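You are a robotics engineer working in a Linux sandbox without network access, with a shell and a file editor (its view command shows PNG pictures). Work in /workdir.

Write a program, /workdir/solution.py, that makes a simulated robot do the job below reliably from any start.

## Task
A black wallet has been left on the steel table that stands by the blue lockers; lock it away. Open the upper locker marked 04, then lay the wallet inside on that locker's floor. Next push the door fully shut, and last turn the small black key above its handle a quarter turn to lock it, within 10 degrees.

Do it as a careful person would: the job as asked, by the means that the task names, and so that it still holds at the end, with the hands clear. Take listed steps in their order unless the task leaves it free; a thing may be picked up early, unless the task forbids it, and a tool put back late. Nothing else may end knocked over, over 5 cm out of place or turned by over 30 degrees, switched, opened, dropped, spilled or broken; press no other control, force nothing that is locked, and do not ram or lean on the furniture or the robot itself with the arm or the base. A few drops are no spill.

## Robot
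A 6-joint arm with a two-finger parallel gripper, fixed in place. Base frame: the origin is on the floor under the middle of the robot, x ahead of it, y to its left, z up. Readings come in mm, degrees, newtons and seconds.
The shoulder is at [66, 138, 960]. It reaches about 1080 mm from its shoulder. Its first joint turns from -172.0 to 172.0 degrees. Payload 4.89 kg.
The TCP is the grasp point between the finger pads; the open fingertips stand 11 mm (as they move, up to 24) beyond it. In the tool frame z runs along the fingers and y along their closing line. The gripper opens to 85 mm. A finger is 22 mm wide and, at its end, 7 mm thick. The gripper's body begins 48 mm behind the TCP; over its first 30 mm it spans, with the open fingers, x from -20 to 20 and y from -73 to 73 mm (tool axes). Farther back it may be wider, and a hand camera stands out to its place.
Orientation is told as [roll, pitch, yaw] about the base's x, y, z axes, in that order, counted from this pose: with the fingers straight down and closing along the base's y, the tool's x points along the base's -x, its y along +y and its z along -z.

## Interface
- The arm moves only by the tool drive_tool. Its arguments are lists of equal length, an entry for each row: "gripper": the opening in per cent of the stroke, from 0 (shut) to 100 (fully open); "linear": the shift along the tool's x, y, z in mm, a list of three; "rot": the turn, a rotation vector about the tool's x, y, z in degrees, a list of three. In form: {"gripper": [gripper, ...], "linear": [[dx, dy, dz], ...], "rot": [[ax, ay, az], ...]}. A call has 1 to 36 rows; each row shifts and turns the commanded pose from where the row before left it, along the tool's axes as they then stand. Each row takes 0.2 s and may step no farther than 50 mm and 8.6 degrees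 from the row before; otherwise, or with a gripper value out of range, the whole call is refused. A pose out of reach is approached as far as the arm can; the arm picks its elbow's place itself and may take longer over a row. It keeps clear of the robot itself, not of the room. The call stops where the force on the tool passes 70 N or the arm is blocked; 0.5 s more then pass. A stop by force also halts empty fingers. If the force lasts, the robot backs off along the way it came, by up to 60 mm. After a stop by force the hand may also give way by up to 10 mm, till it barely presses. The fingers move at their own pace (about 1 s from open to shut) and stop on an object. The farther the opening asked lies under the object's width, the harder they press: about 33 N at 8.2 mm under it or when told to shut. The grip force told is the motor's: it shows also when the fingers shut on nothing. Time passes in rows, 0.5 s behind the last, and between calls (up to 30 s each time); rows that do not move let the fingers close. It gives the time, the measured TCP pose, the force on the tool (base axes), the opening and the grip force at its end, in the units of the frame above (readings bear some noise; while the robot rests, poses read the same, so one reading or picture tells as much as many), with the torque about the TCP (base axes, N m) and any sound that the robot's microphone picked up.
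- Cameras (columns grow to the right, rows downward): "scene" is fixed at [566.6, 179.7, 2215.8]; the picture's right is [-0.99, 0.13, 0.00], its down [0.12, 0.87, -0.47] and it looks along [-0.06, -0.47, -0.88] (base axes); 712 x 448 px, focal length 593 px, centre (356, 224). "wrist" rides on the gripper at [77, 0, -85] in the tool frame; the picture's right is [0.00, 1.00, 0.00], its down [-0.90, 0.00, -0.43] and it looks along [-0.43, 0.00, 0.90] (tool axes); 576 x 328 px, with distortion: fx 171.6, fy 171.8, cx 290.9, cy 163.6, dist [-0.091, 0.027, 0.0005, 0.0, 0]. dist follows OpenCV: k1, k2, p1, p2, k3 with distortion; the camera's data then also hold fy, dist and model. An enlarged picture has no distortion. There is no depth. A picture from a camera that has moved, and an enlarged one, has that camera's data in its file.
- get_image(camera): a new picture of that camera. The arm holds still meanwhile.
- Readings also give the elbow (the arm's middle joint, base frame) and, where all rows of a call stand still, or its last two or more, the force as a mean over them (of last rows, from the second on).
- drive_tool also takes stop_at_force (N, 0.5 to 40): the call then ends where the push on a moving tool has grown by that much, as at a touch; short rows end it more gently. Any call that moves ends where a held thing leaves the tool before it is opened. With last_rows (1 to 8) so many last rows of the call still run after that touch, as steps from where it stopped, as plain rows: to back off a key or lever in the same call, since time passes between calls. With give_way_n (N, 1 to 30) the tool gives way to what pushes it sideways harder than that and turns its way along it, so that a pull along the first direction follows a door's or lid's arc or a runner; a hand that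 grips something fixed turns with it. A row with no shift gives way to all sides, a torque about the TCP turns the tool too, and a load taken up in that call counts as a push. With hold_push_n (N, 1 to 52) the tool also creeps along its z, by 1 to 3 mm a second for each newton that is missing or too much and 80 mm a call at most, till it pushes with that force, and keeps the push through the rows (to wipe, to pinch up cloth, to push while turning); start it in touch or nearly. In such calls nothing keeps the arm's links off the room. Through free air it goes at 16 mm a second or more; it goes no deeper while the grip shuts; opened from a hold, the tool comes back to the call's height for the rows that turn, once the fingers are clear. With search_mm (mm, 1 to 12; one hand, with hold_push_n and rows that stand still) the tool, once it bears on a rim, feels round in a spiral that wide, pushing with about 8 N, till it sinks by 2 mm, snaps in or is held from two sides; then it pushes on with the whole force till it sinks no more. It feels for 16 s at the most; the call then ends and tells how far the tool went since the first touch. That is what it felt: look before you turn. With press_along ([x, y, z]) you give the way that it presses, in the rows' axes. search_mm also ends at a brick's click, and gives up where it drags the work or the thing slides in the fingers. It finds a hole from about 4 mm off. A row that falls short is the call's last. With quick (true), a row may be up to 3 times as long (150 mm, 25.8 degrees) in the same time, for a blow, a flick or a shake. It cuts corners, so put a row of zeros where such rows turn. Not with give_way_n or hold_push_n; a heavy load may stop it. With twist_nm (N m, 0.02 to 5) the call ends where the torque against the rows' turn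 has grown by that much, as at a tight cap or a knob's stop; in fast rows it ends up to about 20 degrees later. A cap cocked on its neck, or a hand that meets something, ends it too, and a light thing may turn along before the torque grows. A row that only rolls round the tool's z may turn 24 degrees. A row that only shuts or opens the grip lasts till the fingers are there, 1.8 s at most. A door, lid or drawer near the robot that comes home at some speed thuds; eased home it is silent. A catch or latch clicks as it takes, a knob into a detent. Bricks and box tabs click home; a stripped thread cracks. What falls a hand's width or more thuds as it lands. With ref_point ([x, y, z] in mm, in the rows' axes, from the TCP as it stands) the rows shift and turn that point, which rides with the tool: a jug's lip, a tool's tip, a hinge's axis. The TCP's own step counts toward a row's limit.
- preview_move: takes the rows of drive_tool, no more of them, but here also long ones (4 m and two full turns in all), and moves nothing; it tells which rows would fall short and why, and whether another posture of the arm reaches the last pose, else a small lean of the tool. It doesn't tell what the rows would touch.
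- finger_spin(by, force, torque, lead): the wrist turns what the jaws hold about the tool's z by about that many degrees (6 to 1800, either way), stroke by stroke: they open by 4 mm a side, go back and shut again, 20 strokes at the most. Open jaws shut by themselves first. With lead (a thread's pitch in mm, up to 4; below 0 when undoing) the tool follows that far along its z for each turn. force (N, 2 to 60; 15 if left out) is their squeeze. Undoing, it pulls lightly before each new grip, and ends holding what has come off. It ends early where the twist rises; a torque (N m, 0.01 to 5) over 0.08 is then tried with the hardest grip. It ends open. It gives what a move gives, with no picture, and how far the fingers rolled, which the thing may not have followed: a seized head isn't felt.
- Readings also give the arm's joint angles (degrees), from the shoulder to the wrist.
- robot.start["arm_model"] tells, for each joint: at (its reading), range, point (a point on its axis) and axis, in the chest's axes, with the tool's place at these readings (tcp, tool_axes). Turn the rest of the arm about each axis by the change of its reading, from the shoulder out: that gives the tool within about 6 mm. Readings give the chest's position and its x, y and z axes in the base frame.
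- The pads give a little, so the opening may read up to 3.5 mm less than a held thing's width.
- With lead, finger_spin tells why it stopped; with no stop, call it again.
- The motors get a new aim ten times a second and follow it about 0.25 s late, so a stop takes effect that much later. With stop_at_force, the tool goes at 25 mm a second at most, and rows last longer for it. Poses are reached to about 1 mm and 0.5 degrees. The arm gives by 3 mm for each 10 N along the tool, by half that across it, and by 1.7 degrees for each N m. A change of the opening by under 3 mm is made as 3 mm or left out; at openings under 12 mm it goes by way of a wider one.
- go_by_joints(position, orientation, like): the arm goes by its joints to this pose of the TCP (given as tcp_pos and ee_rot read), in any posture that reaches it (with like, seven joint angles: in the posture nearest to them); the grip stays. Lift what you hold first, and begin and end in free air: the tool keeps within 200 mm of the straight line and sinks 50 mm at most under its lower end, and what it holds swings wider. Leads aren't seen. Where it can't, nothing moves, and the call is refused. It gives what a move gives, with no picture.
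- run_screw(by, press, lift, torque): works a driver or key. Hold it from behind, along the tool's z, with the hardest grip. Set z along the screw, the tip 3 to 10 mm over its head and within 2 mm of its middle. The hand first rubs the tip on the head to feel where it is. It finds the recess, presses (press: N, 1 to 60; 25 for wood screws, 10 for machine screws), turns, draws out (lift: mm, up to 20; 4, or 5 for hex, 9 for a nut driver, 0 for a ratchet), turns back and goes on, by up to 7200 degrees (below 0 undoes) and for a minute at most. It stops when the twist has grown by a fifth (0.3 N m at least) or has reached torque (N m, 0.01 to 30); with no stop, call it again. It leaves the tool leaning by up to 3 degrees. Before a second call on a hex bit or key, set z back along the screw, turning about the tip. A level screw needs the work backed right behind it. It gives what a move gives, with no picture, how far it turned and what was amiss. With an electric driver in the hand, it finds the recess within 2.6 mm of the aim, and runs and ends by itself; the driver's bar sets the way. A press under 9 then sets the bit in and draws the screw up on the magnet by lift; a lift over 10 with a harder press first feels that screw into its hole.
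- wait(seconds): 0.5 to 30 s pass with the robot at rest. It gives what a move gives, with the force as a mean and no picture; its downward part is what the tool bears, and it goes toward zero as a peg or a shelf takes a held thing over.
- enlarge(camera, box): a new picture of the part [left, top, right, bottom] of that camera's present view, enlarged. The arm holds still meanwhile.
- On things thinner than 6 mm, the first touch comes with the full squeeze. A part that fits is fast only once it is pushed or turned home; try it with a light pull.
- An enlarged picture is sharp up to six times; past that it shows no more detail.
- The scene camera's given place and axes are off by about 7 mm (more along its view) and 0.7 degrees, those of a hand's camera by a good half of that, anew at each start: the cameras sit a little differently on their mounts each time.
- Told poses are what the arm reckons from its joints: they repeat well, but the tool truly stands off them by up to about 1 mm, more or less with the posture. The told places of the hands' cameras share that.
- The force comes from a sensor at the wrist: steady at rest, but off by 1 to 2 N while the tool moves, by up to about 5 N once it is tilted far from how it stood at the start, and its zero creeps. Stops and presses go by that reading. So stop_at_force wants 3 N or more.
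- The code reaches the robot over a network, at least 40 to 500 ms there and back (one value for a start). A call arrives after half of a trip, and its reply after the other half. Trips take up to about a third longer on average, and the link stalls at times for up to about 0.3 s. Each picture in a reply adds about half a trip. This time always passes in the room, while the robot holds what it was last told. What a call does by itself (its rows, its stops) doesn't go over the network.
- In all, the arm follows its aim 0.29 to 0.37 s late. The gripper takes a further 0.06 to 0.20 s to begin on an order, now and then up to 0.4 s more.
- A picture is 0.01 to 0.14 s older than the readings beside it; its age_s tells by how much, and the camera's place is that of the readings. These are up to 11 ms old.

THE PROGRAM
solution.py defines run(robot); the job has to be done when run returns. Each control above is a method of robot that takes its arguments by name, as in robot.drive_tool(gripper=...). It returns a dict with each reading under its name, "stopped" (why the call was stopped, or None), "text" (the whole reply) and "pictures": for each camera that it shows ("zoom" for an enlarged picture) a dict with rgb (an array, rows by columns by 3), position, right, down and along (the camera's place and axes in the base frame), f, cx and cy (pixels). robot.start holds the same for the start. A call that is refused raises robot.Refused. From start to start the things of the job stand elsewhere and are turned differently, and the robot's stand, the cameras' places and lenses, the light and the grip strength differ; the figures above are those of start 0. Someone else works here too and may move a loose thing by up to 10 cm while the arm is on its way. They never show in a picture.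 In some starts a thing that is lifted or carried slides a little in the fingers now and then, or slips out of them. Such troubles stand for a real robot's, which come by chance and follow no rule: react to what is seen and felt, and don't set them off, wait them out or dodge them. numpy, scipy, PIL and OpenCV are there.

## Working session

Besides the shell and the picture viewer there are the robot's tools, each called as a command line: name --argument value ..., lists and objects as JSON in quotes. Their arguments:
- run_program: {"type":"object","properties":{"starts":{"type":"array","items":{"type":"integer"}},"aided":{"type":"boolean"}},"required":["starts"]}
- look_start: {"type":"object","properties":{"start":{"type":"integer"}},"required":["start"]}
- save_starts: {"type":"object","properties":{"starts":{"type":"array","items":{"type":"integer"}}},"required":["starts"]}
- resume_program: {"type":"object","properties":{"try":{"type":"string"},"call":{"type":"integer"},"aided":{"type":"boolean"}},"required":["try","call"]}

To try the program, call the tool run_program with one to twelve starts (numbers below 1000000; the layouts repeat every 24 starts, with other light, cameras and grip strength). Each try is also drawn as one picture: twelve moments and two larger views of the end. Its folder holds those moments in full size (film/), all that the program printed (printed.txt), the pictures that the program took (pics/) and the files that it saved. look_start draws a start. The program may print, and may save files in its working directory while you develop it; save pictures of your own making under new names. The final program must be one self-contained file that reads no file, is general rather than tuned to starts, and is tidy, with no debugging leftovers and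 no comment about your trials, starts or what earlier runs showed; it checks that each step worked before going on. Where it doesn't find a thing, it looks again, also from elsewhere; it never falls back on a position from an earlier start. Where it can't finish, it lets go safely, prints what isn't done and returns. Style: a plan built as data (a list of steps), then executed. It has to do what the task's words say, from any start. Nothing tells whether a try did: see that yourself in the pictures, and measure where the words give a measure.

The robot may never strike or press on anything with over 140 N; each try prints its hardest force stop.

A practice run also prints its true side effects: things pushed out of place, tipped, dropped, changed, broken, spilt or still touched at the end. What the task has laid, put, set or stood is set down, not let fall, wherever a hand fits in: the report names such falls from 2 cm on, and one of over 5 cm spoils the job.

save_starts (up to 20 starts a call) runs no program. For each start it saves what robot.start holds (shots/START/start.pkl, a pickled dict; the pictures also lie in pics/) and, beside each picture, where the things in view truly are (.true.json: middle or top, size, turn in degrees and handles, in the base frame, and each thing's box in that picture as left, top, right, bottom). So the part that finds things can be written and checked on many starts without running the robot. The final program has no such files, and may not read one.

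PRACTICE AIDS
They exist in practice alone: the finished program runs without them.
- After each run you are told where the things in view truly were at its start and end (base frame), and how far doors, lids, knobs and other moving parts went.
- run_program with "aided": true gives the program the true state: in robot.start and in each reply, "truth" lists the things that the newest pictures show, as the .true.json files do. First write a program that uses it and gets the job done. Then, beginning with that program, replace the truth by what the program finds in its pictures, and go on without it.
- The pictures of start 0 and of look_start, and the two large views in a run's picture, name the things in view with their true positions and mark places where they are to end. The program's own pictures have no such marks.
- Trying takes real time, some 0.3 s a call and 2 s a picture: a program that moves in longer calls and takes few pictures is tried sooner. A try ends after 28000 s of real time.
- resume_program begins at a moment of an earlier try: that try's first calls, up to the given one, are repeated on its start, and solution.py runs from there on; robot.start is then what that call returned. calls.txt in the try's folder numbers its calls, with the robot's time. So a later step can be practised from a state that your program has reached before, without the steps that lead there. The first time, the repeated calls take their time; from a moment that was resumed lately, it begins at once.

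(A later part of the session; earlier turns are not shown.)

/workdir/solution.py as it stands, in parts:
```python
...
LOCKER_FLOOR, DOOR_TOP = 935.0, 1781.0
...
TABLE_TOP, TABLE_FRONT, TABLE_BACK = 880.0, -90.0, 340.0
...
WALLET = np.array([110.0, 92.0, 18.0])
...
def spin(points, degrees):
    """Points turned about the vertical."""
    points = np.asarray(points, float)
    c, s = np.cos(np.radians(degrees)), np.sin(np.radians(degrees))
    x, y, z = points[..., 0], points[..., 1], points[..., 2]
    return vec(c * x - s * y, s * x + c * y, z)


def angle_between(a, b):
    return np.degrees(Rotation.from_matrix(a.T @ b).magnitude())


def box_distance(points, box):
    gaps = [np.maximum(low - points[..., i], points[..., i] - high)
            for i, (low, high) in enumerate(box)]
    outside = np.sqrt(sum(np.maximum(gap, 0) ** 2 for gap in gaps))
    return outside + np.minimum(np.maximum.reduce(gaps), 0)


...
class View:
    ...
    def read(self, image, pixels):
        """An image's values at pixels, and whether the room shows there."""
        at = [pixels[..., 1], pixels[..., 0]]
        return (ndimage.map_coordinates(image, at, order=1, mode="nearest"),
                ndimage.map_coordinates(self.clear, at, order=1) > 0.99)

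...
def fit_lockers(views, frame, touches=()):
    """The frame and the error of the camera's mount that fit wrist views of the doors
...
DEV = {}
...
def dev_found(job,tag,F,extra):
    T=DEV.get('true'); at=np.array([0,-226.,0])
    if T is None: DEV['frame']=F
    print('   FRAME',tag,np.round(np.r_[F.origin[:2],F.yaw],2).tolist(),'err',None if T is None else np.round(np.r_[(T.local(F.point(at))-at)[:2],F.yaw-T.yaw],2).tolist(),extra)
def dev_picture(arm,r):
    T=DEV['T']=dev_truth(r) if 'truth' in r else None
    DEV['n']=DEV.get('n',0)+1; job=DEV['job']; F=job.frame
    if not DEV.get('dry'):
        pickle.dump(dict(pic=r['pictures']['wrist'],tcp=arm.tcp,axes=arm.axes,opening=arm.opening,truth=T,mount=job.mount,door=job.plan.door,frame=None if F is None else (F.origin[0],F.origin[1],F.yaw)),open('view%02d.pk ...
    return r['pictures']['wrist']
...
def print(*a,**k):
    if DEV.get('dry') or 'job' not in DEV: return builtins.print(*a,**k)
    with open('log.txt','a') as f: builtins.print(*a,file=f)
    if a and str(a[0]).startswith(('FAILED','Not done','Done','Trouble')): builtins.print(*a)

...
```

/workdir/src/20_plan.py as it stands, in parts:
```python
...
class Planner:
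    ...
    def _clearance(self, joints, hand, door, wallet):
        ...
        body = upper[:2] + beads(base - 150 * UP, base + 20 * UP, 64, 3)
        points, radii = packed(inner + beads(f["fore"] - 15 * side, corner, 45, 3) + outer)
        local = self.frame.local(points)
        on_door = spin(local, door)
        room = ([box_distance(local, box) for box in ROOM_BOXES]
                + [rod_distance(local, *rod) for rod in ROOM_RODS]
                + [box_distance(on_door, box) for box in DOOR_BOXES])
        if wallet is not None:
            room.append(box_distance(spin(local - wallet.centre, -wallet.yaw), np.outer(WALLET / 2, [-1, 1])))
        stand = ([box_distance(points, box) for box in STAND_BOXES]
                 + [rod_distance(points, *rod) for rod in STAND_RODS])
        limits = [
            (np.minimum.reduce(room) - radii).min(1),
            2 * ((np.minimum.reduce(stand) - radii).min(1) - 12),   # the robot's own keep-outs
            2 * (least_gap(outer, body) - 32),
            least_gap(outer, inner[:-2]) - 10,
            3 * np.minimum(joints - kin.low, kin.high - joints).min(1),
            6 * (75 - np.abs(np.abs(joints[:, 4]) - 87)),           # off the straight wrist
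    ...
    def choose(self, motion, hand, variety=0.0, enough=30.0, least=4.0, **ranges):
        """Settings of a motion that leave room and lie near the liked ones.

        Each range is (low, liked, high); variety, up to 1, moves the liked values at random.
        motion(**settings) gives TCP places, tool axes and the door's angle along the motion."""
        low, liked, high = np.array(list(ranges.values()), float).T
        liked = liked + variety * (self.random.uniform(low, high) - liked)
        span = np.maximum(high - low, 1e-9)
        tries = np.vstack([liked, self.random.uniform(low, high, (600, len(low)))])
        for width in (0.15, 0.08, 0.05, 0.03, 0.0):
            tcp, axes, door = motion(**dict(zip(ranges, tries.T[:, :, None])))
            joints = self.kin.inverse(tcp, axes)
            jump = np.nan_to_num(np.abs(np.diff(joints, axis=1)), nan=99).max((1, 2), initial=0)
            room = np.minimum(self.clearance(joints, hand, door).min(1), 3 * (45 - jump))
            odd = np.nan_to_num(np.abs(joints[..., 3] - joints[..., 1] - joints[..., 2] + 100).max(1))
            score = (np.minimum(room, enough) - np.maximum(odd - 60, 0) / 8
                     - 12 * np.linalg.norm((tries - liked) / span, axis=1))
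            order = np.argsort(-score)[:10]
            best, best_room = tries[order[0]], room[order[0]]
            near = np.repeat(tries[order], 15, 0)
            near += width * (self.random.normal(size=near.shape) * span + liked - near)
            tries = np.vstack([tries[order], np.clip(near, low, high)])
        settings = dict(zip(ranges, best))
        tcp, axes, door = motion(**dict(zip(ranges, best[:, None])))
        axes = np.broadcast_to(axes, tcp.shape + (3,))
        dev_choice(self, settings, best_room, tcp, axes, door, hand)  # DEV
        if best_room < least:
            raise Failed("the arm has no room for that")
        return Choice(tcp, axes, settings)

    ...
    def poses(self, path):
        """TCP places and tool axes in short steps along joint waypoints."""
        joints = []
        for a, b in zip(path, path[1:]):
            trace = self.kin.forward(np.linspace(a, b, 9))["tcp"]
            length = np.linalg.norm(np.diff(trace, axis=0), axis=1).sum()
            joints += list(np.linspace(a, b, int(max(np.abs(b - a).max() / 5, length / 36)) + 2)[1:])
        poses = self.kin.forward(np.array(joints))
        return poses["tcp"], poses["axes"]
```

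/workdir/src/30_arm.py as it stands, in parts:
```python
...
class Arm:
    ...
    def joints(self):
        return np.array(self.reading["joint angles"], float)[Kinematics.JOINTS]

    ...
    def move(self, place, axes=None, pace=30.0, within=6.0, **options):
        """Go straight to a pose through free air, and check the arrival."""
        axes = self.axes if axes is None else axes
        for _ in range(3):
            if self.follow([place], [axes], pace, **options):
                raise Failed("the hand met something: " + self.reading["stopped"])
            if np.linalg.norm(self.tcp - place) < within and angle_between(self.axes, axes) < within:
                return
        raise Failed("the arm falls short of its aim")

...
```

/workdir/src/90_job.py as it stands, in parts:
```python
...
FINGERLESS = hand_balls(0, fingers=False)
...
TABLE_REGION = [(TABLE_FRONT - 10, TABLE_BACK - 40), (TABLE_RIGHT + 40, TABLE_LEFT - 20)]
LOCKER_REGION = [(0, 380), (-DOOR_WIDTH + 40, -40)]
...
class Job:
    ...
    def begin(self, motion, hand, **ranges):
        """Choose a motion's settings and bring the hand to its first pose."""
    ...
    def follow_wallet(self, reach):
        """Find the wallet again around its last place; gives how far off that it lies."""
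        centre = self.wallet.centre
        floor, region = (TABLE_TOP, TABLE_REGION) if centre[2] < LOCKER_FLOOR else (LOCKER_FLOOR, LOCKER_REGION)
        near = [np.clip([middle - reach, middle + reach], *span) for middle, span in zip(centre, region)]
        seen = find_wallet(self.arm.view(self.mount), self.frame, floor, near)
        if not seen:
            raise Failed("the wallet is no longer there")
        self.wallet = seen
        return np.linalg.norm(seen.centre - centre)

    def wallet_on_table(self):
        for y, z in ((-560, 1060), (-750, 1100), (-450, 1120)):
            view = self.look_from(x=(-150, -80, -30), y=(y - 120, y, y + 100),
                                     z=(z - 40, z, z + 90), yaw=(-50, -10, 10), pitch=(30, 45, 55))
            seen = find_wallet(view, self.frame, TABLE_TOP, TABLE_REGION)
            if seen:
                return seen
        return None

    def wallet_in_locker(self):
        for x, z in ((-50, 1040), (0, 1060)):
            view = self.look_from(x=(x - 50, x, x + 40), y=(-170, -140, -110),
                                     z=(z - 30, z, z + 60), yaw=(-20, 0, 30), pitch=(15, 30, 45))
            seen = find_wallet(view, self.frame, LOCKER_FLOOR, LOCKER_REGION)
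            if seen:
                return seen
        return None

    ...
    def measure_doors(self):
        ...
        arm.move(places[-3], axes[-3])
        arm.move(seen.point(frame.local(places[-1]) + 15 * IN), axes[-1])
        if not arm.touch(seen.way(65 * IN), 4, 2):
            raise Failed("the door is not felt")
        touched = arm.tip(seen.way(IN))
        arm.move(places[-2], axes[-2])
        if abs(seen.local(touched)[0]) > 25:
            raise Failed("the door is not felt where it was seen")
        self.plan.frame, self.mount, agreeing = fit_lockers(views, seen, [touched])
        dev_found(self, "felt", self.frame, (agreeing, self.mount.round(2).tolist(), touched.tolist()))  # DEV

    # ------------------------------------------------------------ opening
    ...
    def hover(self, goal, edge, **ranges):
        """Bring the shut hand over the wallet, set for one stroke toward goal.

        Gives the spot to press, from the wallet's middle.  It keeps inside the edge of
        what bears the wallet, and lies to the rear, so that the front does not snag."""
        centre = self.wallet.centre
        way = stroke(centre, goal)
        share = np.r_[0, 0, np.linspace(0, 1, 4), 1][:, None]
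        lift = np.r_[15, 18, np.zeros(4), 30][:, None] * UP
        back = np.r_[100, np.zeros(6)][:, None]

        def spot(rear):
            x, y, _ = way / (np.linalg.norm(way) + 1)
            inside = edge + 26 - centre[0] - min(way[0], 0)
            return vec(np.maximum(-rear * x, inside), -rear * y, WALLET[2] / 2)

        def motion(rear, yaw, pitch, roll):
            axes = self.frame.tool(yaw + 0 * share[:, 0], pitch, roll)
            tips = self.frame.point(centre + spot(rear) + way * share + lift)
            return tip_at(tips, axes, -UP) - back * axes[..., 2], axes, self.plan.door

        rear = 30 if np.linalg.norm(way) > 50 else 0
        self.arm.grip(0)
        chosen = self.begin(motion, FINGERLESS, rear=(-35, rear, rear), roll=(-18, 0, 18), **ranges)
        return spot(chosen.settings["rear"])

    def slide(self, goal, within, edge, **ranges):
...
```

```bash
cd /workdir; for d in runs/01[3-9]* runs/02*; do [ -f $d/log.txt ] && echo "$d $(grep 'note gap' $d/log.txt | awk '{printf "%.1f ",$3}') | $(grep -A12 '## pull door' $d/log.txt | grep -o 'o1[01]\.[0-9]/[0-9]*' | tr '\n' ' ') | $(grep CHECK $d/log.txt | grep -o 'held [^]]*]' | head -3 | tr '\n' ' ')"; done | cut -c1-200; cat dev/slip.py dev/moved.py | head -40
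```

```text
runs/013_start0 0.3  | o11.2/33 o11.2/33  | held [0.1, 0.2, 45.5] held [0.5, 0.2, 46.0] held [-0.3, -0.3, 45.8] 
runs/013_start2 0.5  | o11.2/44 o11.6/43  | held [3.8, 0.6, 47.9] held [5.1, 0.3, 47.7] held [5.3, -0.0, 47.1] 
runs/013_start7 0.4  | o10.8/26 o10.8/26  | held [-1.6, 0.2, 46.5] held [-2.1, 0.4, 46.7] held [-1.6, -0.2, 46.7] 
runs/014_start1 0.6  | o11.3/24  | held [0.5, 0.1, 49.7] held [1.1, 0.3, 50.1] held [0.6, -0.3, 50.0] 
runs/014_start20 0.3  | o11.2/27 o11.5/27  | held [3.4, 0.0, 48.0] held [3.5, 0.3, 48.2] held [3.3, -0.1, 47.7] 
runs/014_start3 0.6  | o11.2/38 o11.5/37  | held [-2.5, 0.0, 47.7] held [-1.9, 0.2, 47.5] held [-2.6, -0.3, 47.8] 
runs/014_start5 0.3  | o11.2/22 o11.2/22  | held [-3.1, 0.5, 44.3] held [-3.2, 0.2, 44.1] held [-3.0, -0.3, 44.3] 
runs/014_start6 -1.1  | o10.8/22 o11.1/21  | held [4.6, -0.1, 48.9] held [4.4, -0.3, 49.7] held [4.7, -0.5, 48.8] 
runs/014_start9 0.3  | o10.6/30 o11.0/30  | held [2.3, 0.7, 45.4] held [1.2, -0.5, 45.8] held [2.3, 0.1, 45.6] 
runs/015_start100 0.2  | o11.2/39 o11.2/40  | held [0.2, -0.2, 45.7] held [0.6, 0.5, 45.3] held [0.6, -0.1, 45.5] 
runs/015_start104 -1.2  | o10.8/32 o11.2/32  | held [-3.6, 0.4, 49.3] held [-3.7, 0.4, 49.1] held [-4.0, -0.1, 49.5] 
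runs/015_start106  |  | 
runs/015_start107 0.1  | o11.2/35 o11.2/36  | held [0.7, -0.2, 45.4] held [0.7, -0.0, 45.8] held [1.3, -0.2, 46.2] 
runs/015_start108 0.5  | o11.2/26 o11.5/26  | held [1.2, 0.4, 45.1] held [1.3, 0.4, 44.5] held [1.2, 0.4, 45.0] 
runs/015_start109 0.6  | o10.8/23 o11.2/22  | held [-0.3, -0.3, 44.7] held [-0.8, 0.0, 44.4] held [-0.1, -0.3, 43.8] 
runs/015_start110  |  | 
runs/015_start111 0.1  | o11.2/34 o11.2/34  | held [5.7, -0.7, 48.6] held [5.8, -0.5, 47.7] held [5.2, -0.5, 48.5] 
runs/015_start112 -0.3  | o11.3/43 o11.3/43  | held [1.9, 0.4, 43.5] held [1.5, 0.3, 44.3] held [2.4, -0.4, 43.8] 
runs/015_start113 0.4  | o10.9/25 o11.2/26  | held [4.8, 0.4, 44.7] held [4.5, -0.2, 45.0] held [5.2, 0.2, 44.9] 
runs/015_start117 0.3  | o11.2/28 o11.6/28  | held [1.1, -0.7, 45.9] held [0.9, 0.1, 46.2] held [0.7, -0.4, 45.5] 
runs/015_start97 0.3  | o10.8/30 o11.2/30  | held [0.2, 0.3, 47.3] held [0.6, 1.1, 47.7] held [0.4, 0.6, 46.8] 
runs/019_start121 0.7  | o10.7/35 o11.3/35  | 
runs/019_start122  | o11.2/26 o11.5/26  | 
runs/019_start124 0.7  | o10.8/28 o11.1/29  | 
runs/019_start126  | o10.8/33 o11.2/33  | 
runs/019_start128  | o10.8/40 o11.2/41  | 
runs/019_start130 0.2  | o11.2/43 o11.2/44  | 
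runs/019_start132  | o11.2/37 o11.5/37  | 
runs/019_start134 0.2  | o10.8/22 o11.2/23  | 
runs/019_start138 0.1  | o10.9/42 o11.2/41  | 
runs/019_start139  | o10.8/24 o11.1/25  | 
runs/019_start142 0.6  | o11.2/36 o11.2/36  | 
runs/019_start143 0.3  | o10.6/33 o11.0/33  | 
runs/020_start145 0.9  | o11.2/32 o11.6/32  | 
runs/020_start146 0.2  | o11.2/41 o11.6/41  | 
runs/020_start148 0.2  | o11.2/24 o11.2/24  | 
runs/020_start150 -1.0  | o10.8/42 o11.2/42  | 
runs/020_start151 0.4  | o10.7/34 o10.7/34  | 
runs/020_start156 -0.2  | o11.2/37 o11.5/37  | 
runs/020_start163 0.5  | o10.8/45 o11.2/45  | 
runs/020_start164 0.4  | o11.2/29 o11.5/29  | 
runs/021_start0 0.0 -0.2  | o10.8/33 o11.2/34 o11.2/33 o11.2/33  | held [-0.3, 0.4, 71.0] held [-0.2, 0.4, 70.8] held [-0.1, -0.1, 73.7] 
runs/021_start1  | o11.3/24 o11.5/24  | 
runs/021_start3  | o11.2/38 o11.2/38 o10.8/38 o11.5/38  | held [-12.1, 37.7, 55.3] 
import re,sys,ast
import numpy as np
for d in sys.argv[1:]:
    L=open(d+'/log.txt').read().split('\n'); prev=None; out=[]
    for i,l in enumerate(L[:-1]):
        m=re.match(r'\s+([\d.]+) p(\[.*?\]) e(\[.*?\]) F(\[.*?\])',l)
        w=re.match(r'\s+WALLET view(\d+) ([\d.-]+) (\[.*?\]) (-?\d+) ([\d.-]+) true (.*)',L[i+1])
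        if m and w and ('hold_push' in l or 'stop_at_force' in l):
            p=np.array(ast.literal_eval(m[2])); t=ast.literal_eval(w[6]); c=np.array(t[0] if t else ast.literal_eval(w[3])); F=ast.literal_eval(m[4])
            if 'hold_push' in l and prev is not None:
                out.append('%.0f/%.0f(Fz%.0f)'%(np.linalg.norm((p-c-prev[0]+prev[1])[:2]),np.linalg.norm((p-prev[0])[:2]),F[2]))
            else: out.append('| e%s'%np.round(ast.literal_eval(m[3])).astype(int).tolist())
            prev=p,c
    print(d.split('/')[-1],' '.join(out))
import sys,glob,pickle,json,re,numpy as np
for d in sys.argv[1:]:
    s=int(d.split('start')[-1]); w=[t for t in json.load(open(f'/workdir/shots/{s%24}/pics/000_scene.true.json'))['things'] if t['name']=='wallet'][0]
    out=[]
    for n in (7,8,9):
        try: T=pickle.load(open(f'{d}/view{n:02d}.pkl','rb'))['truth']; out.append('%.0f'%np.linalg.norm(np.array(T['wallet']['centre'])-w['centre']))
        except Exception as e: out.append('-')
    print(s,':'.join(out),end='  ')
```

```bash
cd /workdir; sed -n '/## pick up/,/## slide the wallet in/p' runs/020_start145/log.txt | cut -c1-170; ls runs/020_start145 runs/020_start145/film
```

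```text
## pick up the wallet
  176.7 p[-146.7, -734.3, 1004.5] e[-11.6, 42.5, -0.6] F[-3.6, -2.6, 0.1] T[0.51, 0.26, -0.04] o49.6/0 q[-82, 26, 85, -48, -46, -62]  mean force: [-3.48, -2.52, 0.14]
   choose yaw=-30 room 28 stand q [-84.0, 10.0, 116.0, 4.0, -40.0, 64.0]
   route 3 27 room 43 ends 43 44
  183.9 p[-158.1, -701.5, 978.5] e[-29.8, 20.0, 89.9] F[-3.1, -4.3, 0.0] T[-0.03, -0.79, -0.01] o49.6/0 q[-84, 10, 116, 4, -40, 64]  
  184.9 p[-158.2, -701.3, 979.5] e[-30.2, 20.0, 90.4] F[-3.1, -4.2, 0.3] T[-0.07, -0.79, -0.02] o49.6/0 q[-84, 10, 116, 4, -40, 65]  
   WALLET view14 0.68 [-73.5, -749.0, 889.0] 6 0.77 true None
  189.6 p[-141.0, -710.8, 888.3] e[-29.9, -0.3, 89.9] F[-4.2, -4.2, 0.0] T[-0.07, -0.88, -0.03] o49.6/0 q[-84, 25, 131, 67, -36, 90]  
  190.6 p[-140.5, -709.9, 889.6] e[-29.9, 0.2, 89.9] F[-4.0, -4.3, -0.3] T[-0.02, -0.86, -0.02] o49.6/0 q[-84, 25, 131, 65, -36, 90]  
  193.1 p[-119.9, -721.8, 888.0] e[-29.9, 0.2, 89.9] F[-4.1, -4.4, -0.1] T[-0.08, -0.88, -0.02] o49.6/0 q[-81, 26, 127, 64, -39, 90] {'stop_at_force': 6} 
  194.7 p[-120.3, -721.7, 888.8] e[-29.9, 0.2, 90.0] F[-4.4, -3.9, 1.0] T[-0.07, -0.91, 0.05] o17.2/31 q[-81, 26, 127, 64, -39, 90]  mean force: [-4.35, -4.01, 0.47]
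  196.7 p[-119.8, -722.4, 963.2] e[-29.9, 0.3, 90.0] F[-3.2, -5.0, -0.6] T[-0.15, -0.9, -0.02] o17.2/32 q[-81, 16, 125, 51, -39, 90]  
   CHECK view15 o17.2 held None None key None
## set the wallet on the locker's floor
   choose y=-135 yaw=-2 side=-0 high=0 swing=-6 room 18 lowlk ball8 at6 q [9.0, -12.0, 153.0, 52.0, -107.0, 90.0]
   route 7 30 room 19 ends 72 19
  206.4 p[-145.2, -139.3, 968.5] e[-7.3, 0.0, 90.1] F[-5.4, -4.0, -0.5] T[-0.2, -0.76, 0.06] o17.2/32 q[9, -11, 153, 52, -106, 90]  
  207.3 p[-145.1, -139.2, 968.1] e[-7.2, 0.1, 90.1] F[-5.3, -4.2, -0.2] T[-0.24, -0.78, 0.06] o17.2/32 q[9, -11, 153, 52, -106, 90]  
   CHECK view16 o17.2 held None None key None
  210.3 p[-27.5, -136.9, 970.1] e[-1.7, -0.1, 89.8] F[-5.8, -3.9, -0.3] T[-0.22, -0.67, 0.03] o17.2/32 q[1, 2, 141, 54, -92, 90]  
  211.2 p[-26.9, -136.1, 968.8] e[-1.7, 0.0, 89.8] F[-5.8, -4.4, -0.3] T[-0.22, -0.74, 0.06] o17.2/32 q[1, 3, 141, 54, -92, 90]  
  214.9 p[-26.7, -136.0, 943.7] e[-1.7, -0.1, 90.0] F[-5.5, -3.6, 1.8] T[-0.22, -0.65, 0.11] o17.2/32 q[1, 8, 142, 60, -92, 90] {'stop_at_force': 3} stopped in row 16: th
   CHECK view17 o17.2 held None None key None
  217.9 p[-26.7, -136.0, 943.6] e[-1.7, -0.1, 90.0] F[-5.4, -3.9, 1.0] T[-0.24, -0.66, 0.05] o70.4/0 q[1, 8, 142, 60, -92, 90]  mean force: [-5.32, -3.69, 1.02]
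  219.4 p[-82.2, -134.9, 959.0] e[-1.7, -0.1, 90.0] F[-5.2, -4.3, 0.3] T[-0.13, -0.71, 0.06] o70.4/0 q[1, -2, 149, 56, -93, 90]  
## slide the wallet in
runs/020_start145:
calls.txt
film
film.png
log.txt
pics
printed.txt
solution.py
view01.pkl
view02.pkl
view03.pkl
view04.pkl
view05.pkl
view06.pkl
view07.pkl
view08.pkl
view09.pkl
view10.pkl
view11.pkl
view12.pkl
view13.pkl
view14.pkl
view15.pkl
view16.pkl
view17.pkl
view18.pkl
view19.pkl
view20.pkl
view21.pkl
view22.pkl
view23.pkl

runs/020_start145/film:
00_0s.png
01_23s.png
02_47s.png
03_74s.png
04_102s.png
05_123s.png
06_139s.png
07_166s.png
08_197s.png
09_232s.png
10_276s.png
11_323s.png
```

```bash
cd /workdir; python3 - <<'EOF'
import re
def sub(path,a,b):
    s=open(path).read(); assert s.count(a)==1,(a,s.count(a)); open(path,'w').write(s.replace(a,b))
P='src/20_plan.py'; J='src/90_job.py'; A='src/30_arm.py'
sub(P,"""            room.append(box_distance(spin(local - wallet.centre, -wallet.yaw), np.outer(WALLET / 2, [-1, 1])))
""","""            on_wallet = spin(local - wallet.centre, -wallet.yaw)
            room.append(box_distance(on_wallet, np.outer(WALLET / 2, [-1, 1])))
""")
sub(P,"""            odd = np.nan_to_num(np.abs(joints[..., 3] - joints[..., 1] - joints[..., 2] + 100).max(1))
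            score = (np.minimum(room, enough) - np.maximum(odd - 60, 0) / 8
""","""            wrist_lean = joints[..., 3] - joints[..., 1] - joints[..., 2]
            awkward = np.nan_to_num(np.abs(wrist_lean + 100).max(1))
            score = (np.minimum(room, enough) - np.maximum(awkward - 60, 0) / 8
""")
sub(P,"""            joints += list(np.linspace(a, b, int(max(np.abs(b - a).max() / 5, length / 36)) + 2)[1:])
""","""            count = int(max(np.abs(b - a).max() / 5, length / 36)) + 2
            joints += list(np.linspace(a, b, count)[1:])
""")
sub(A,"""            if np.linalg.norm(self.tcp - place) < within and angle_between(self.axes, axes) < within:
""","""            if max(np.linalg.norm(self.tcp - place), angle_between(self.axes, axes)) < within:
""")
sub(J,"""        floor, region = (TABLE_TOP, TABLE_REGION) if centre[2] < LOCKER_FLOOR else (LOCKER_FLOOR, LOCKER_REGION)
        near = [np.clip([middle - reach, middle + reach], *span) for middle, span in zip(centre, region)]
""","""        on_table = centre[2] < LOCKER_FLOOR
        floor, region = (TABLE_TOP, TABLE_REGION) if on_table else (LOCKER_FLOOR, LOCKER_REGION)
        near = [np.clip([at - reach, at + reach], *span) for at, span in zip(centre, region)]
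""")
sub(J,"""                                     z=(z - 40, z, z + 90),""","""                                  z=(z - 40, z, z + 90),""")
sub(J,"""                                     z=(z - 30, z, z + 60),""","""                                  z=(z - 30, z, z + 60),""")
sub(J,"""        chosen = self.begin(motion, FINGERLESS, rear=(-35, rear, rear), roll=(-18, 0, 18), **ranges)
""","""        chosen = self.begin(motion, FINGERLESS, rear=(-35, rear, rear), roll=(-18, 0, 18),
                            **ranges)
""")
sub(J,"""        self.plan.frame, self.mount, agreeing = fit_lockers(views, seen, [touched])
        dev_found(self, "felt", self.frame, (agreeing, self.mount.round(2).tolist(), touched.tolist()))  # DEV
""","""        self.plan.frame, self.mount, _ = fit_lockers(views, seen, [touched])
        dev_found(self, "felt", self.frame, (_, self.mount.round(2).tolist(), touched.tolist()))  # DEV
""")
EOF
cat > dev/final.sh <<'EOF'
#!/bin/bash
cd /workdir
cat src/*.py | sed 's|picture = dev_picture(self, self.robot.get_image(camera="wrist"))  # DEV|picture = self.robot.get_image(camera="wrist")["pictures"]["wrist"]|' | grep -v '# DEV$' > solution.py
python3 -m py_compile solution.py
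EOF
chmod +x dev/final.sh; dev/final.sh; grep -n -i 'dev\|truth\|open(' solution.py; awk 'length>100{print FILENAME": "FNR": "length}' solution.py; python3 -m pyflakes solution.py; wc -l solution.py
python3 - <<'EOF'
import ast,re,collections
s=open('/workdir/solution.py').read(); t=ast.parse(s)
names=set()
for n in ast.walk(t):
    if isinstance(n,(ast.FunctionDef,ast.ClassDef)): names.add(n.name)
    if isinstance(n,ast.Name) and isinstance(n.ctx,ast.Store): names.add(n.id)
    if isinstance(n,ast.arg): names.add(n.arg)
print([n for n in names if len(re.findall(r'\b'+n+r'\b',s))<2])
for f in ast.walk(t):
    if isinstance(f,ast.FunctionDef):
        st={n.id for n in ast.walk(f) if isinstance(n,ast.Name) and isinstance(n.ctx,ast.Store)}|{n.arg for n in ast.walk(f) if isinstance(n,ast.arg)}
        ld={n.id for n in ast.walk(f) if isinstance(n,ast.Name) and isinstance(n.ctx,ast.Load)}
        if st-ld-{'_','self'}: print(f.name,st-ld-{'_','self'})
EOF
```

```text
1250 solution.py
['run']
python3.13: No module named pyflakes
```

run_program --starts '[168,169,170,171,172,173,174,175,176,177,178,179]'

```text
start 168: the program ran to its end; ended at 319 s after 177 calls; force stops 0; side effects: none; picture: runs/022_start168/film.png
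truly, at the start (base frame, mm): top right locker door middle [726.0, -317.0, 1357.0], turned to 0.0 degrees (shut 0.0, open 105.0); wallet middle [344.0, -808.0, 889.0], turned -7.0 degrees; top right locker key middle [655.0, -383.0, 1437.0], turned to 0.0 degrees (shut 90.0, open 0.0)
truly, at the end (base frame, mm): top right locker door middle [726.0, -317.0, 1357.0], turned to 0.0 degrees (shut 0.0, open 105.0); top right locker key middle [651.0, -387.0, 1442.0], turned to 90.0 degrees (shut 90.0, open 0.0); top left locker key middle [867.0, -171.0, 1437.0], turned to 0.0 degrees (shut 90.0, open 0.0); top left locker door middle [939.0, -105.0, 1357.0], turned to 0.0 degrees (shut 0.0, open 105.0)
truly, parts that move: top right locker door turns from 0 (shut) to 105 (open) degrees: 0 at the start, 0 to 86.6 on the way, 0 at the end; top right locker key turns from 90 (shut) to 0 (open) degrees: 0 at the start, 0 to 90 on the way, 90 at the end; top left locker key turns from 90 (shut) to 0 (open) degrees: 0 at the start, 0 to 0 on the way, 0 at the end; top left locker door turns from 0 (shut) to 105 (open) degrees: 0 at the start, 0 to 0 on the way, 0 at the end; spotting table spray button slides from 0 (shut) to 4 (open) mm: -0 at the start, -0 to -0 on the way, -0 at the end; bottom right locker key turns from 90 (shut) to 0 (open) degrees: 0 at the start, 0 to 0 on the way, 0 at the end
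Done: the wallet is locked in locker 04.

start 169: the program ran to its end; ended at 320 s after 148 calls; force stops 0; side effects: none; picture: runs/022_start169/film.png
truly, at the start (base frame, mm): top right locker door middle [588.0, 139.0, 1357.0], turned to 0.0 degrees (shut 0.0, open 105.0); wallet middle [751.0, -388.0, 889.0], turned 12.0 degrees; top right locker key middle [584.0, 42.0, 1437.0], turned to 0.0 degrees (shut 90.0, open 0.0); top left locker door middle [588.0, 439.0, 1357.0], turned to 0.0 degrees (shut 0.0, open 105.0)
truly, at the end (base frame, mm): top right locker door middle [588.0, 139.0, 1357.0], turned to 0.0 degrees (shut 0.0, open 105.0); top right locker key middle [584.0, 36.0, 1442.0], turned to 90.0 degrees (shut 90.0, open 0.0); top left locker key middle [584.0, 342.0, 1437.0], turned to 0.0 degrees (shut 90.0, open 0.0); top left locker door middle [588.0, 439.0, 1357.0], turned to 0.0 degrees (shut 0.0, open 105.0)
truly, parts that move: top right locker door turns from 0 (shut) to 105 (open) degrees: 0 at the start, 0 to 86.3 on the way, 0 at the end; top right locker key turns from 90 (shut) to 0 (open) degrees: 0 at the start, 0 to 90 on the way, 90 at the end; top left locker door turns from 0 (shut) to 105 (open) degrees: 0 at the start, 0 to 0 on the way, 0 at the end; top left locker key turns from 90 (shut) to 0 (open) degrees: 0 at the start, 0 to 0 on the way, 0 at the end; spotting table spray button slides from 0 (shut) to 4 (open) mm: -0 at the start, -0 to -0 on the way, -0 at the end; bottom right locker key turns from 90 (shut) to 0 (open) degrees: 0 at the start, 0 to 0 on the way, 0 at the end; bottom left locker key turns from 90 (shut) to 0 (open) degrees: 0 at the start, 0 to 0 on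 the way, 0 at the end
Done: the wallet is locked in locker 04.

start 170: the program ran to its end; ended at 330 s after 156 calls; force stops 0; side effects: none; picture: runs/022_start170/film.png
truly, at the start (base frame, mm): top right locker door middle [688.0, 339.0, 1357.0], turned to 0.0 degrees (shut 0.0, open 105.0); wallet middle [900.0, -111.0, 889.0], turned 87.0 degrees; top right locker key middle [684.0, 242.0, 1437.0], turned to 0.0 degrees (shut 90.0, open 0.0)
truly, at the end (base frame, mm): top right locker door middle [688.0, 339.0, 1357.0], turned to 0.0 degrees (shut 0.0, open 105.0); top right locker key middle [684.0, 236.0, 1442.0], turned to 90.0 degrees (shut 90.0, open 0.0); top left locker key middle [684.0, 542.0, 1437.0], turned to 0.0 degrees (shut 90.0, open 0.0); top left locker door middle [688.0, 639.0, 1357.0], turned to 0.0 degrees (shut 0.0, open 105.0)
truly, parts that move: top right locker door turns from 0 (shut) to 105 (open) degrees: 0 at the start, 0 to 86.6 on the way, 0 at the end; top right locker key turns from 90 (shut) to 0 (open) degrees: 0 at the start, 0 to 90 on the way, 90 at the end; top left locker key turns from 90 (shut) to 0 (open) degrees: 0 at the start, 0 to 0 on the way, 0 at the end; top left locker door turns from 0 (shut) to 105 (open) degrees: 0 at the start, 0 to 0 on the way, 0 at the end; spotting table spray button slides from 0 (shut) to 4 (open) mm: -0 at the start, -0 to -0 on the way, -0 at the end; bottom right locker key turns from 90 (shut) to 0 (open) degrees: 0 at the start, 0 to 0 on the way, 0 at the end
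Done: the wallet is locked in locker 04.

start 171: the program ran to its end; ended at 323 s after 138 calls; force stops 0; side effects: none; picture: runs/022_start171/film.png
truly, at the start (base frame, mm): top right locker door middle [638.0, 189.0, 1357.0], turned to 0.0 degrees (shut 0.0, open 105.0); wallet middle [679.0, -368.0, 889.0], turned -97.0 degrees; top right locker key middle [634.0, 92.0, 1437.0], turned to 0.0 degrees (shut 90.0, open 0.0); top left locker key middle [634.0, 392.0, 1437.0], turned to 0.0 degrees (shut 90.0, open 0.0); top left locker door middle [638.0, 489.0, 1357.0], turned to 0.0 degrees (shut 0.0, open 105.0)
truly, at the end (base frame, mm): top right locker door middle [638.0, 189.0, 1357.0], turned to 0.0 degrees (shut 0.0, open 105.0); top right locker key middle [634.0, 86.0, 1442.0], turned to 90.0 degrees (shut 90.0, open 0.0); top left locker key middle [634.0, 392.0, 1437.0], turned to 0.0 degrees (shut 90.0, open 0.0); top left locker door middle [638.0, 489.0, 1357.0], turned to 0.0 degrees (shut 0.0, open 105.0)
truly, parts that move: top right locker door turns from 0 (shut) to 105 (open) degrees: 0 at the start, 0 to 86.9 on the way, 0 at the end; top right locker key turns from 90 (shut) to 0 (open) degrees: 0 at the start, 0 to 90 on the way, 90 at the end; top left locker key turns from 90 (shut) to 0 (open) degrees: 0 at the start, 0 to 0 on the way, 0 at the end; top left locker door turns from 0 (shut) to 105 (open) degrees: 0 at the start, 0 to 0 on the way, 0 at the end; spotting table spray button slides from 0 (shut) to 4 (open) mm: -0 at the start, -0 to -0 on the way, -0 at the end
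Done: the wallet is locked in locker 04.

start 172: the program ran to its end; ended at 281 s after 146 calls; force stops 0; side effects: none; picture: runs/022_start172/film.png
truly, at the start (base frame, mm): top right locker door middle [656.0, -317.0, 1357.0], turned to 0.0 degrees (shut 0.0, open 105.0); wallet middle [423.0, -714.0, 889.0], turned -42.0 degrees; top right locker key middle [584.0, -383.0, 1437.0], turned to 0.0 degrees (shut 90.0, open 0.0); top left locker door middle [868.0, -105.0, 1357.0], turned to 0.0 degrees (shut 0.0, open 105.0); top left locker key middle [796.0, -171.0, 1437.0], turned to 0.0 degrees (shut 90.0, open 0.0)
truly, at the end (base frame, mm): top right locker door middle [656.0, -317.0, 1357.0], turned to 0.0 degrees (shut 0.0, open 105.0); top right locker key middle [580.0, -387.0, 1442.0], turned to 90.0 degrees (shut 90.0, open 0.0); top left locker key middle [796.0, -171.0, 1437.0], turned to 0.0 degrees (shut 90.0, open 0.0); top left locker door middle [868.0, -105.0, 1357.0], turned to 0.0 degrees (shut 0.0, open 105.0)
truly, parts that move: top right locker door turns from 0 (shut) to 105 (open) degrees: 0 at the start, 0 to 86.8 on the way, 0 at the end; top right locker key turns from 90 (shut) to 0 (open) degrees: 0 at the start, 0 to 90 on the way, 90 at the end; top left locker door turns from 0 (shut) to 105 (open) degrees: 0 at the start, 0 to 0 on the way, 0 at the end; top left locker key turns from 90 (shut) to 0 (open) degrees: 0 at the start, 0 to 0 on the way, 0 at the end; spotting table spray button slides from 0 (shut) to 4 (open) mm: -0 at the start, -0 to -0 on the way, -0 at the end; bottom right locker key turns from 90 (shut) to 0 (open) degrees: 0 at the start, 0 to 0 on the way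, 0 at the end
Done: the wallet is locked in locker 04.

start 173: the program ran to its end; ended at 274 s after 136 calls; force stops 0; side effects: none; picture: runs/022_start173/film.png
truly, at the start (base frame, mm): top right locker door middle [620.0, -352.0, 1357.0], turned to 0.0 degrees (shut 0.0, open 105.0); wallet middle [284.0, -687.0, 889.0], turned -30.0 degrees; top right locker key middle [549.0, -419.0, 1437.0], turned to 0.0 degrees (shut 90.0, open 0.0); top left locker door middle [832.0, -140.0, 1357.0], turned to 0.0 degrees (shut 0.0, open 105.0); top left locker key middle [761.0, -206.0, 1437.0], turned to 0.0 degrees (shut 90.0, open 0.0)
truly, at the end (base frame, mm): top right locker door middle [620.0, -352.0, 1357.0], turned to 0.0 degrees (shut 0.0, open 105.0); top right locker key middle [545.0, -423.0, 1442.0], turned to 90.0 degrees (shut 90.0, open 0.0); top left locker key middle [761.0, -206.0, 1437.0], turned to 0.0 degrees (shut 90.0, open 0.0); top left locker door middle [832.0, -140.0, 1357.0], turned to 0.0 degrees (shut 0.0, open 105.0)
truly, parts that move: top right locker door turns from 0 (shut) to 105 (open) degrees: 0 at the start, 0 to 86.5 on the way, 0 at the end; top right locker key turns from 90 (shut) to 0 (open) degrees: 0 at the start, 0 to 90 on the way, 90 at the end; top left locker door turns from 0 (shut) to 105 (open) degrees: 0 at the start, 0 to 0 on the way, 0 at the end; top left locker key turns from 90 (shut) to 0 (open) degrees: 0 at the start, 0 to 0 on the way, 0 at the end; spotting table spray button slides from 0 (shut) to 4 (open) mm: -0 at the start, -0 to -0 on the way, -0 at the end; bottom right locker key turns from 90 (shut) to 0 (open) degrees: 0 at the start, 0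 to 0 on the way, 0 at the end
Done: the wallet is locked in locker 04.

start 174: the program ran to its end; ended at 329 s after 149 calls; force stops 0; side effects: none; picture: runs/022_start174/film.png
truly, at the start (base frame, mm): top right locker door middle [588.0, 39.0, 1357.0], turned to 0.0 degrees (shut 0.0, open 105.0); wallet middle [755.0, -357.0, 889.0], turned 150.0 degrees; top right locker key middle [584.0, -58.0, 1437.0], turned to 0.0 degrees (shut 90.0, open 0.0); top left locker door middle [588.0, 339.0, 1357.0], turned to 0.0 degrees (shut 0.0, open 105.0)
truly, at the end (base frame, mm): top right locker door middle [588.0, 39.0, 1357.0], turned to 0.0 degrees (shut 0.0, open 105.0); top right locker key middle [584.0, -64.0, 1442.0], turned to 90.0 degrees (shut 90.0, open 0.0); top left locker key middle [584.0, 242.0, 1437.0], turned to 0.0 degrees (shut 90.0, open 0.0); top left locker door middle [588.0, 339.0, 1357.0], turned to 0.0 degrees (shut 0.0, open 105.0)
truly, parts that move: top right locker door turns from 0 (shut) to 105 (open) degrees: 0 at the start, 0 to 86.5 on the way, 0 at the end; top right locker key turns from 90 (shut) to 0 (open) degrees: 0 at the start, 0 to 90 on the way, 90 at the end; top left locker door turns from 0 (shut) to 105 (open) degrees: 0 at the start, 0 to 0 on the way, 0 at the end; top left locker key turns from 90 (shut) to 0 (open) degrees: 0 at the start, 0 to 0 on the way, 0 at the end; spotting table spray button slides from 0 (shut) to 4 (open) mm: -0 at the start, -0 to -0 on the way, -0 at the end; bottom right locker key turns from 90 (shut) to 0 (open) degrees: 0 at the start, 0 to 0 on the way, 0 at the end; bottom left locker key turns from 90 (shut) to 0 (open) degrees: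 0 at the start, 0 to 0 on the way, 0 at the end
Done: the wallet is locked in locker 04.

start 175: the program ran to its end; ended at 303 s after 146 calls; force stops 0; side effects: none; picture: runs/022_start175/film.png
truly, at the start (base frame, mm): top right locker door middle [688.0, -61.0, 1357.0], turned to 0.0 degrees (shut 0.0, open 105.0); wallet middle [838.0, -526.0, 889.0], turned -89.0 degrees; top right locker key middle [684.0, -158.0, 1437.0], turned to 0.0 degrees (shut 90.0, open 0.0); top left locker key middle [684.0, 142.0, 1437.0], turned to 0.0 degrees (shut 90.0, open 0.0); top left locker door middle [688.0, 239.0, 1357.0], turned to 0.0 degrees (shut 0.0, open 105.0)
truly, at the end (base frame, mm): top right locker door middle [688.0, -61.0, 1357.0], turned to 0.0 degrees (shut 0.0, open 105.0); top right locker key middle [684.0, -164.0, 1442.0], turned to 90.0 degrees (shut 90.0, open 0.0); top left locker key middle [684.0, 142.0, 1437.0], turned to 0.0 degrees (shut 90.0, open 0.0); top left locker door middle [688.0, 239.0, 1357.0], turned to 0.0 degrees (shut 0.0, open 105.0)
truly, parts that move: top right locker door turns from 0 (shut) to 105 (open) degrees: 0 at the start, 0 to 86.6 on the way, 0 at the end; top right locker key turns from 90 (shut) to 0 (open) degrees: 0 at the start, 0 to 90 on the way, 90 at the end; top left locker key turns from 90 (shut) to 0 (open) degrees: 0 at the start, 0 to 0 on the way, 0 at the end; top left locker door turns from 0 (shut) to 105 (open) degrees: 0 at the start, 0 to 0 on the way, 0 at the end; spotting table spray button slides from 0 (shut) to 4 (open) mm: -0 at the start, -0 to -0 on the way, -0 at the end; bottom right locker key turns from 90 (shut) to 0 (open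) degrees: 0 at the start, 0 to 0 on the way, 0 at the end; bottom left locker key turns from 90 (shut) to 0 (open) degrees: 0 at the start, 0 to 0 on the way, 0 at the end
Done: the wallet is locked in locker 04.

start 176: the program ran to its end; ended at 302 s after 150 calls; force stops 0; side effects: none; picture: runs/022_start176/film.png
truly, at the start (base frame, mm): top right locker door middle [588.0, 39.0, 1357.0], turned to 0.0 degrees (shut 0.0, open 105.0); wallet middle [768.0, -408.0, 889.0], turned 89.0 degrees; top right locker key middle [584.0, -58.0, 1437.0], turned to 0.0 degrees (shut 90.0, open 0.0); top left locker key middle [584.0, 242.0, 1437.0], turned to 0.0 degrees (shut 90.0, open 0.0); top left locker door middle [588.0, 339.0, 1357.0], turned to 0.0 degrees (shut 0.0, open 105.0)
truly, at the end (base frame, mm): top right locker door middle [588.0, 39.0, 1357.0], turned to 0.0 degrees (shut 0.0, open 105.0); top right locker key middle [584.0, -64.0, 1442.0], turned to 90.0 degrees (shut 90.0, open 0.0); top left locker key middle [584.0, 242.0, 1437.0], turned to 0.0 degrees (shut 90.0, open 0.0); top left locker door middle [588.0, 339.0, 1357.0], turned to 0.0 degrees (shut 0.0, open 105.0)
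truly, parts that move: top right locker door turns from 0 (shut) to 105 (open) degrees: 0 at the start, 0 to 86.7 on the way, 0 at the end; top right locker key turns from 90 (shut) to 0 (open) degrees: 0 at the start, 0 to 90 on the way, 90 at the end; top left locker key turns from 90 (shut) to 0 (open) degrees: 0 at the start, 0 to 0 on the way, 0 at the end; top left locker door turns from 0 (shut) to 105 (open) degrees: 0 at the start, 0 to 0 on the way, 0 at the end; spotting table spray button slides from 0 (shut) to 4 (open) mm: -0 at the start, -0 to -0 on the way, -0 at the end; bottom right locker key turns from 90 (shut) to 0 (open) degrees: 0 at the start, 0 to 0 on the way, 0 at the end; bottom left locker key turns from 90 (shut) to 0 (open) degrees: 0 at the start, 0 to 0 on the way, 0 at the end
Done: the wallet is locked in locker 04.

start 177: the program ran to its end; ended at 286 s after 146 calls; force stops 0; side effects: none; picture: runs/022_start177/film.png
truly, at the start (base frame, mm): top right locker door middle [691.0, -352.0, 1357.0], turned to 0.0 degrees (shut 0.0, open 105.0); wallet middle [418.0, -805.0, 889.0], turned -83.0 degrees; top right locker key middle [619.0, -419.0, 1437.0], turned to 0.0 degrees (shut 90.0, open 0.0)
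truly, at the end (base frame, mm): top right locker door middle [691.0, -352.0, 1357.0], turned to 0.0 degrees (shut 0.0, open 105.0); top right locker key middle [615.0, -423.0, 1442.0], turned to 90.0 degrees (shut 90.0, open 0.0); top left locker key middle [832.0, -206.0, 1437.0], turned to 0.0 degrees (shut 90.0, open 0.0); top left locker door middle [903.0, -140.0, 1357.0], turned to 0.0 degrees (shut 0.0, open 105.0)
truly, parts that move: top right locker door turns from 0 (shut) to 105 (open) degrees: 0 at the start, 0 to 86.3 on the way, 0 at the end; top right locker key turns from 90 (shut) to 0 (open) degrees: 0 at the start, 0 to 90 on the way, 90 at the end; top left locker key turns from 90 (shut) to 0 (open) degrees: 0 at the start, 0 to 0 on the way, 0 at the end; top left locker door turns from 0 (shut) to 105 (open) degrees: 0 at the start, 0 to 0 on the way, 0 at the end; spotting table spray button slides from 0 (shut) to 4 (open) mm: -0 at the start, -0 to -0 on the way, -0 at the end; bottom right locker key turns from 90 (shut) to 0 (open) degrees: 0 at the start, 0 to 0 on the way, 0 at the end
Done: the wallet is locked in locker 04.

start 178: the program ran to its end; ended at 285 s after 146 calls; force stops 0; side effects: none; picture: runs/022_start178/film.png
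truly, at the start (base frame, mm): top right locker door middle [656.0, -317.0, 1357.0], turned to 0.0 degrees (shut 0.0, open 105.0); wallet middle [323.0, -742.0, 889.0], turned -94.0 degrees; top right locker key middle [584.0, -383.0, 1437.0], turned to 0.0 degrees (shut 90.0, open 0.0); top left locker door middle [868.0, -105.0, 1357.0], turned to 0.0 degrees (shut 0.0, open 105.0); top left locker key middle [796.0, -171.0, 1437.0], turned to 0.0 degrees (shut 90.0, open 0.0)
truly, at the end (base frame, mm): top right locker door middle [656.0, -317.0, 1357.0], turned to 0.0 degrees (shut 0.0, open 105.0); top right locker key middle [580.0, -387.0, 1442.0], turned to 90.0 degrees (shut 90.0, open 0.0); top left locker key middle [796.0, -171.0, 1437.0], turned to 0.0 degrees (shut 90.0, open 0.0); top left locker door middle [868.0, -105.0, 1357.0], turned to 0.0 degrees (shut 0.0, open 105.0)
truly, parts that move: top right locker door turns from 0 (shut) to 105 (open) degrees: 0 at the start, 0 to 86.6 on the way, 0 at the end; top right locker key turns from 90 (shut) to 0 (open) degrees: 0 at the start, 0 to 90 on the way, 90 at the end; top left locker door turns from 0 (shut) to 105 (open) degrees: 0 at the start, 0 to 0 on the way, 0 at the end; top left locker key turns from 90 (shut) to 0 (open) degrees: 0 at the start, 0 to 0 on the way, 0 at the end; spotting table spray button slides from 0 (shut) to 4 (open) mm: -0 at the start, -0 to -0 on the way, -0 at the end; bottom right locker key turns from 90 (shut) to 0 (open) degrees: 0 at the start, 0 to 0 on the way, 0 at the end
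Done: the wallet is locked in locker 04.

start 179: the program ran to its end; ended at 293 s after 156 calls; force stops 0; side effects: none; picture: runs/022_start179/film.png
truly, at the start (base frame, mm): top right locker door middle [691.0, -352.0, 1357.0], turned to 0.0 degrees (shut 0.0, open 105.0); wallet middle [266.0, -800.0, 889.0], turned -180.0 degrees; top right locker key middle [619.0, -419.0, 1437.0], turned to 0.0 degrees (shut 90.0, open 0.0)
truly, at the end (base frame, mm): top right locker door middle [691.0, -352.0, 1357.0], turned to 0.0 degrees (shut 0.0, open 105.0); top right locker key middle [615.0, -423.0, 1442.0], turned to 90.0 degrees (shut 90.0, open 0.0); top left locker key middle [832.0, -206.0, 1437.0], turned to 0.0 degrees (shut 90.0, open 0.0); top left locker door middle [903.0, -140.0, 1357.0], turned to 0.0 degrees (shut 0.0, open 105.0)
truly, parts that move: top right locker door turns from 0 (shut) to 105 (open) degrees: 0 at the start, 0 to 86.4 on the way, 0 at the end; top right locker key turns from 90 (shut) to 0 (open) degrees: 0 at the start, 0 to 90 on the way, 90 at the end; top left locker key turns from 90 (shut) to 0 (open) degrees: 0 at the start, 0 to 0 on the way, 0 at the end; top left locker door turns from 0 (shut) to 105 (open) degrees: 0 at the start, 0 to 0 on the way, 0 at the end; spotting table spray button slides from 0 (shut) to 4 (open) mm: -0 at the start, -0 to -0 on the way, -0 at the end; bottom right locker key turns from 90 (shut) to 0 (open) degrees: 0 at the start, 0 to 0 on the way, 0 at the end
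Done: the wallet is locked in locker 04.
```

```bash
cd /workdir; cat runs/022_start1*/printed.txt | sort | uniq -c; ls runs/022_start168/pics | tr '\n' ' ' | cut -c1-900; echo; head -5 runs/022_start168/calls.txt | cut -c1-200; grep -c get_image runs/022_start1*/calls.txt; cat dev/mont.py
```

```text
     12 Done: the wallet is locked in locker 04.
000_scene.json 000_scene.png 000_wrist.json 000_wrist.png 010_wrist.json 010_wrist.png 014_wrist.json 014_wrist.png 018_wrist.json 018_wrist.png 035_wrist.json 035_wrist.png 043_wrist.json 043_wrist.png 048_wrist.json 048_wrist.png 054_wrist.json 054_wrist.png 060_wrist.json 060_wrist.png 072_wrist.json 072_wrist.png 084_wrist.json 084_wrist.png 096_wrist.json 096_wrist.png 101_wrist.json 101_wrist.png 112_wrist.json 112_wrist.png 124_wrist.json 124_wrist.png 135_wrist.json 135_wrist.png 141_wrist.json 141_wrist.png 164_wrist.json 164_wrist.png 169_wrist.json 169_wrist.png 180_wrist.json 180_wrist.png 186_wrist.json 186_wrist.png 209_wrist.json 209_wrist.png 

1 4.5 s drive_tool
2 6.2 s go_by_joints
3 8.3 s drive_tool
4 15.7 s drive_tool
5 16.5 s drive_tool
runs/022_start168/calls.txt:21
runs/022_start169/calls.txt:18
runs/022_start170/calls.txt:19
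runs/022_start171/calls.txt:17
runs/022_start172/calls.txt:18
runs/022_start173/calls.txt:17
runs/022_start174/calls.txt:18
runs/022_start175/calls.txt:18
runs/022_start176/calls.txt:18
runs/022_start177/calls.txt:18
runs/022_start178/calls.txt:18
runs/022_start179/calls.txt:19
import sys,cv2,numpy as np
out=sys.argv[1]; cols=int(sys.argv[2]); w=int(sys.argv[3]); fs=sys.argv[4:]
h=int(w*0.63); ims=[]
for f in fs:
    im=cv2.imread(f); s=min(w/im.shape[1],h/im.shape[0]); im=cv2.resize(im,None,fx=s,fy=s,interpolation=cv2.INTER_AREA if s<1 else cv2.INTER_CUBIC)
    c=np.zeros((h,w,3),np.uint8); c[:im.shape[0],:im.shape[1]]=im[:h,:w]
    cv2.putText(c,'/'.join([f.split('/')[-3] if f.count('/')>1 else '',f.split('/')[-1]]),(4,14),0,.45,(0,255,255),1); ims.append(c)
while len(ims)%cols: ims.append(np.zeros((h,w,3),np.uint8))
cv2.imwrite(out,np.vstack([np.hstack(ims[i:i+cols]) for i in range(0,len(ims),cols)]))
```

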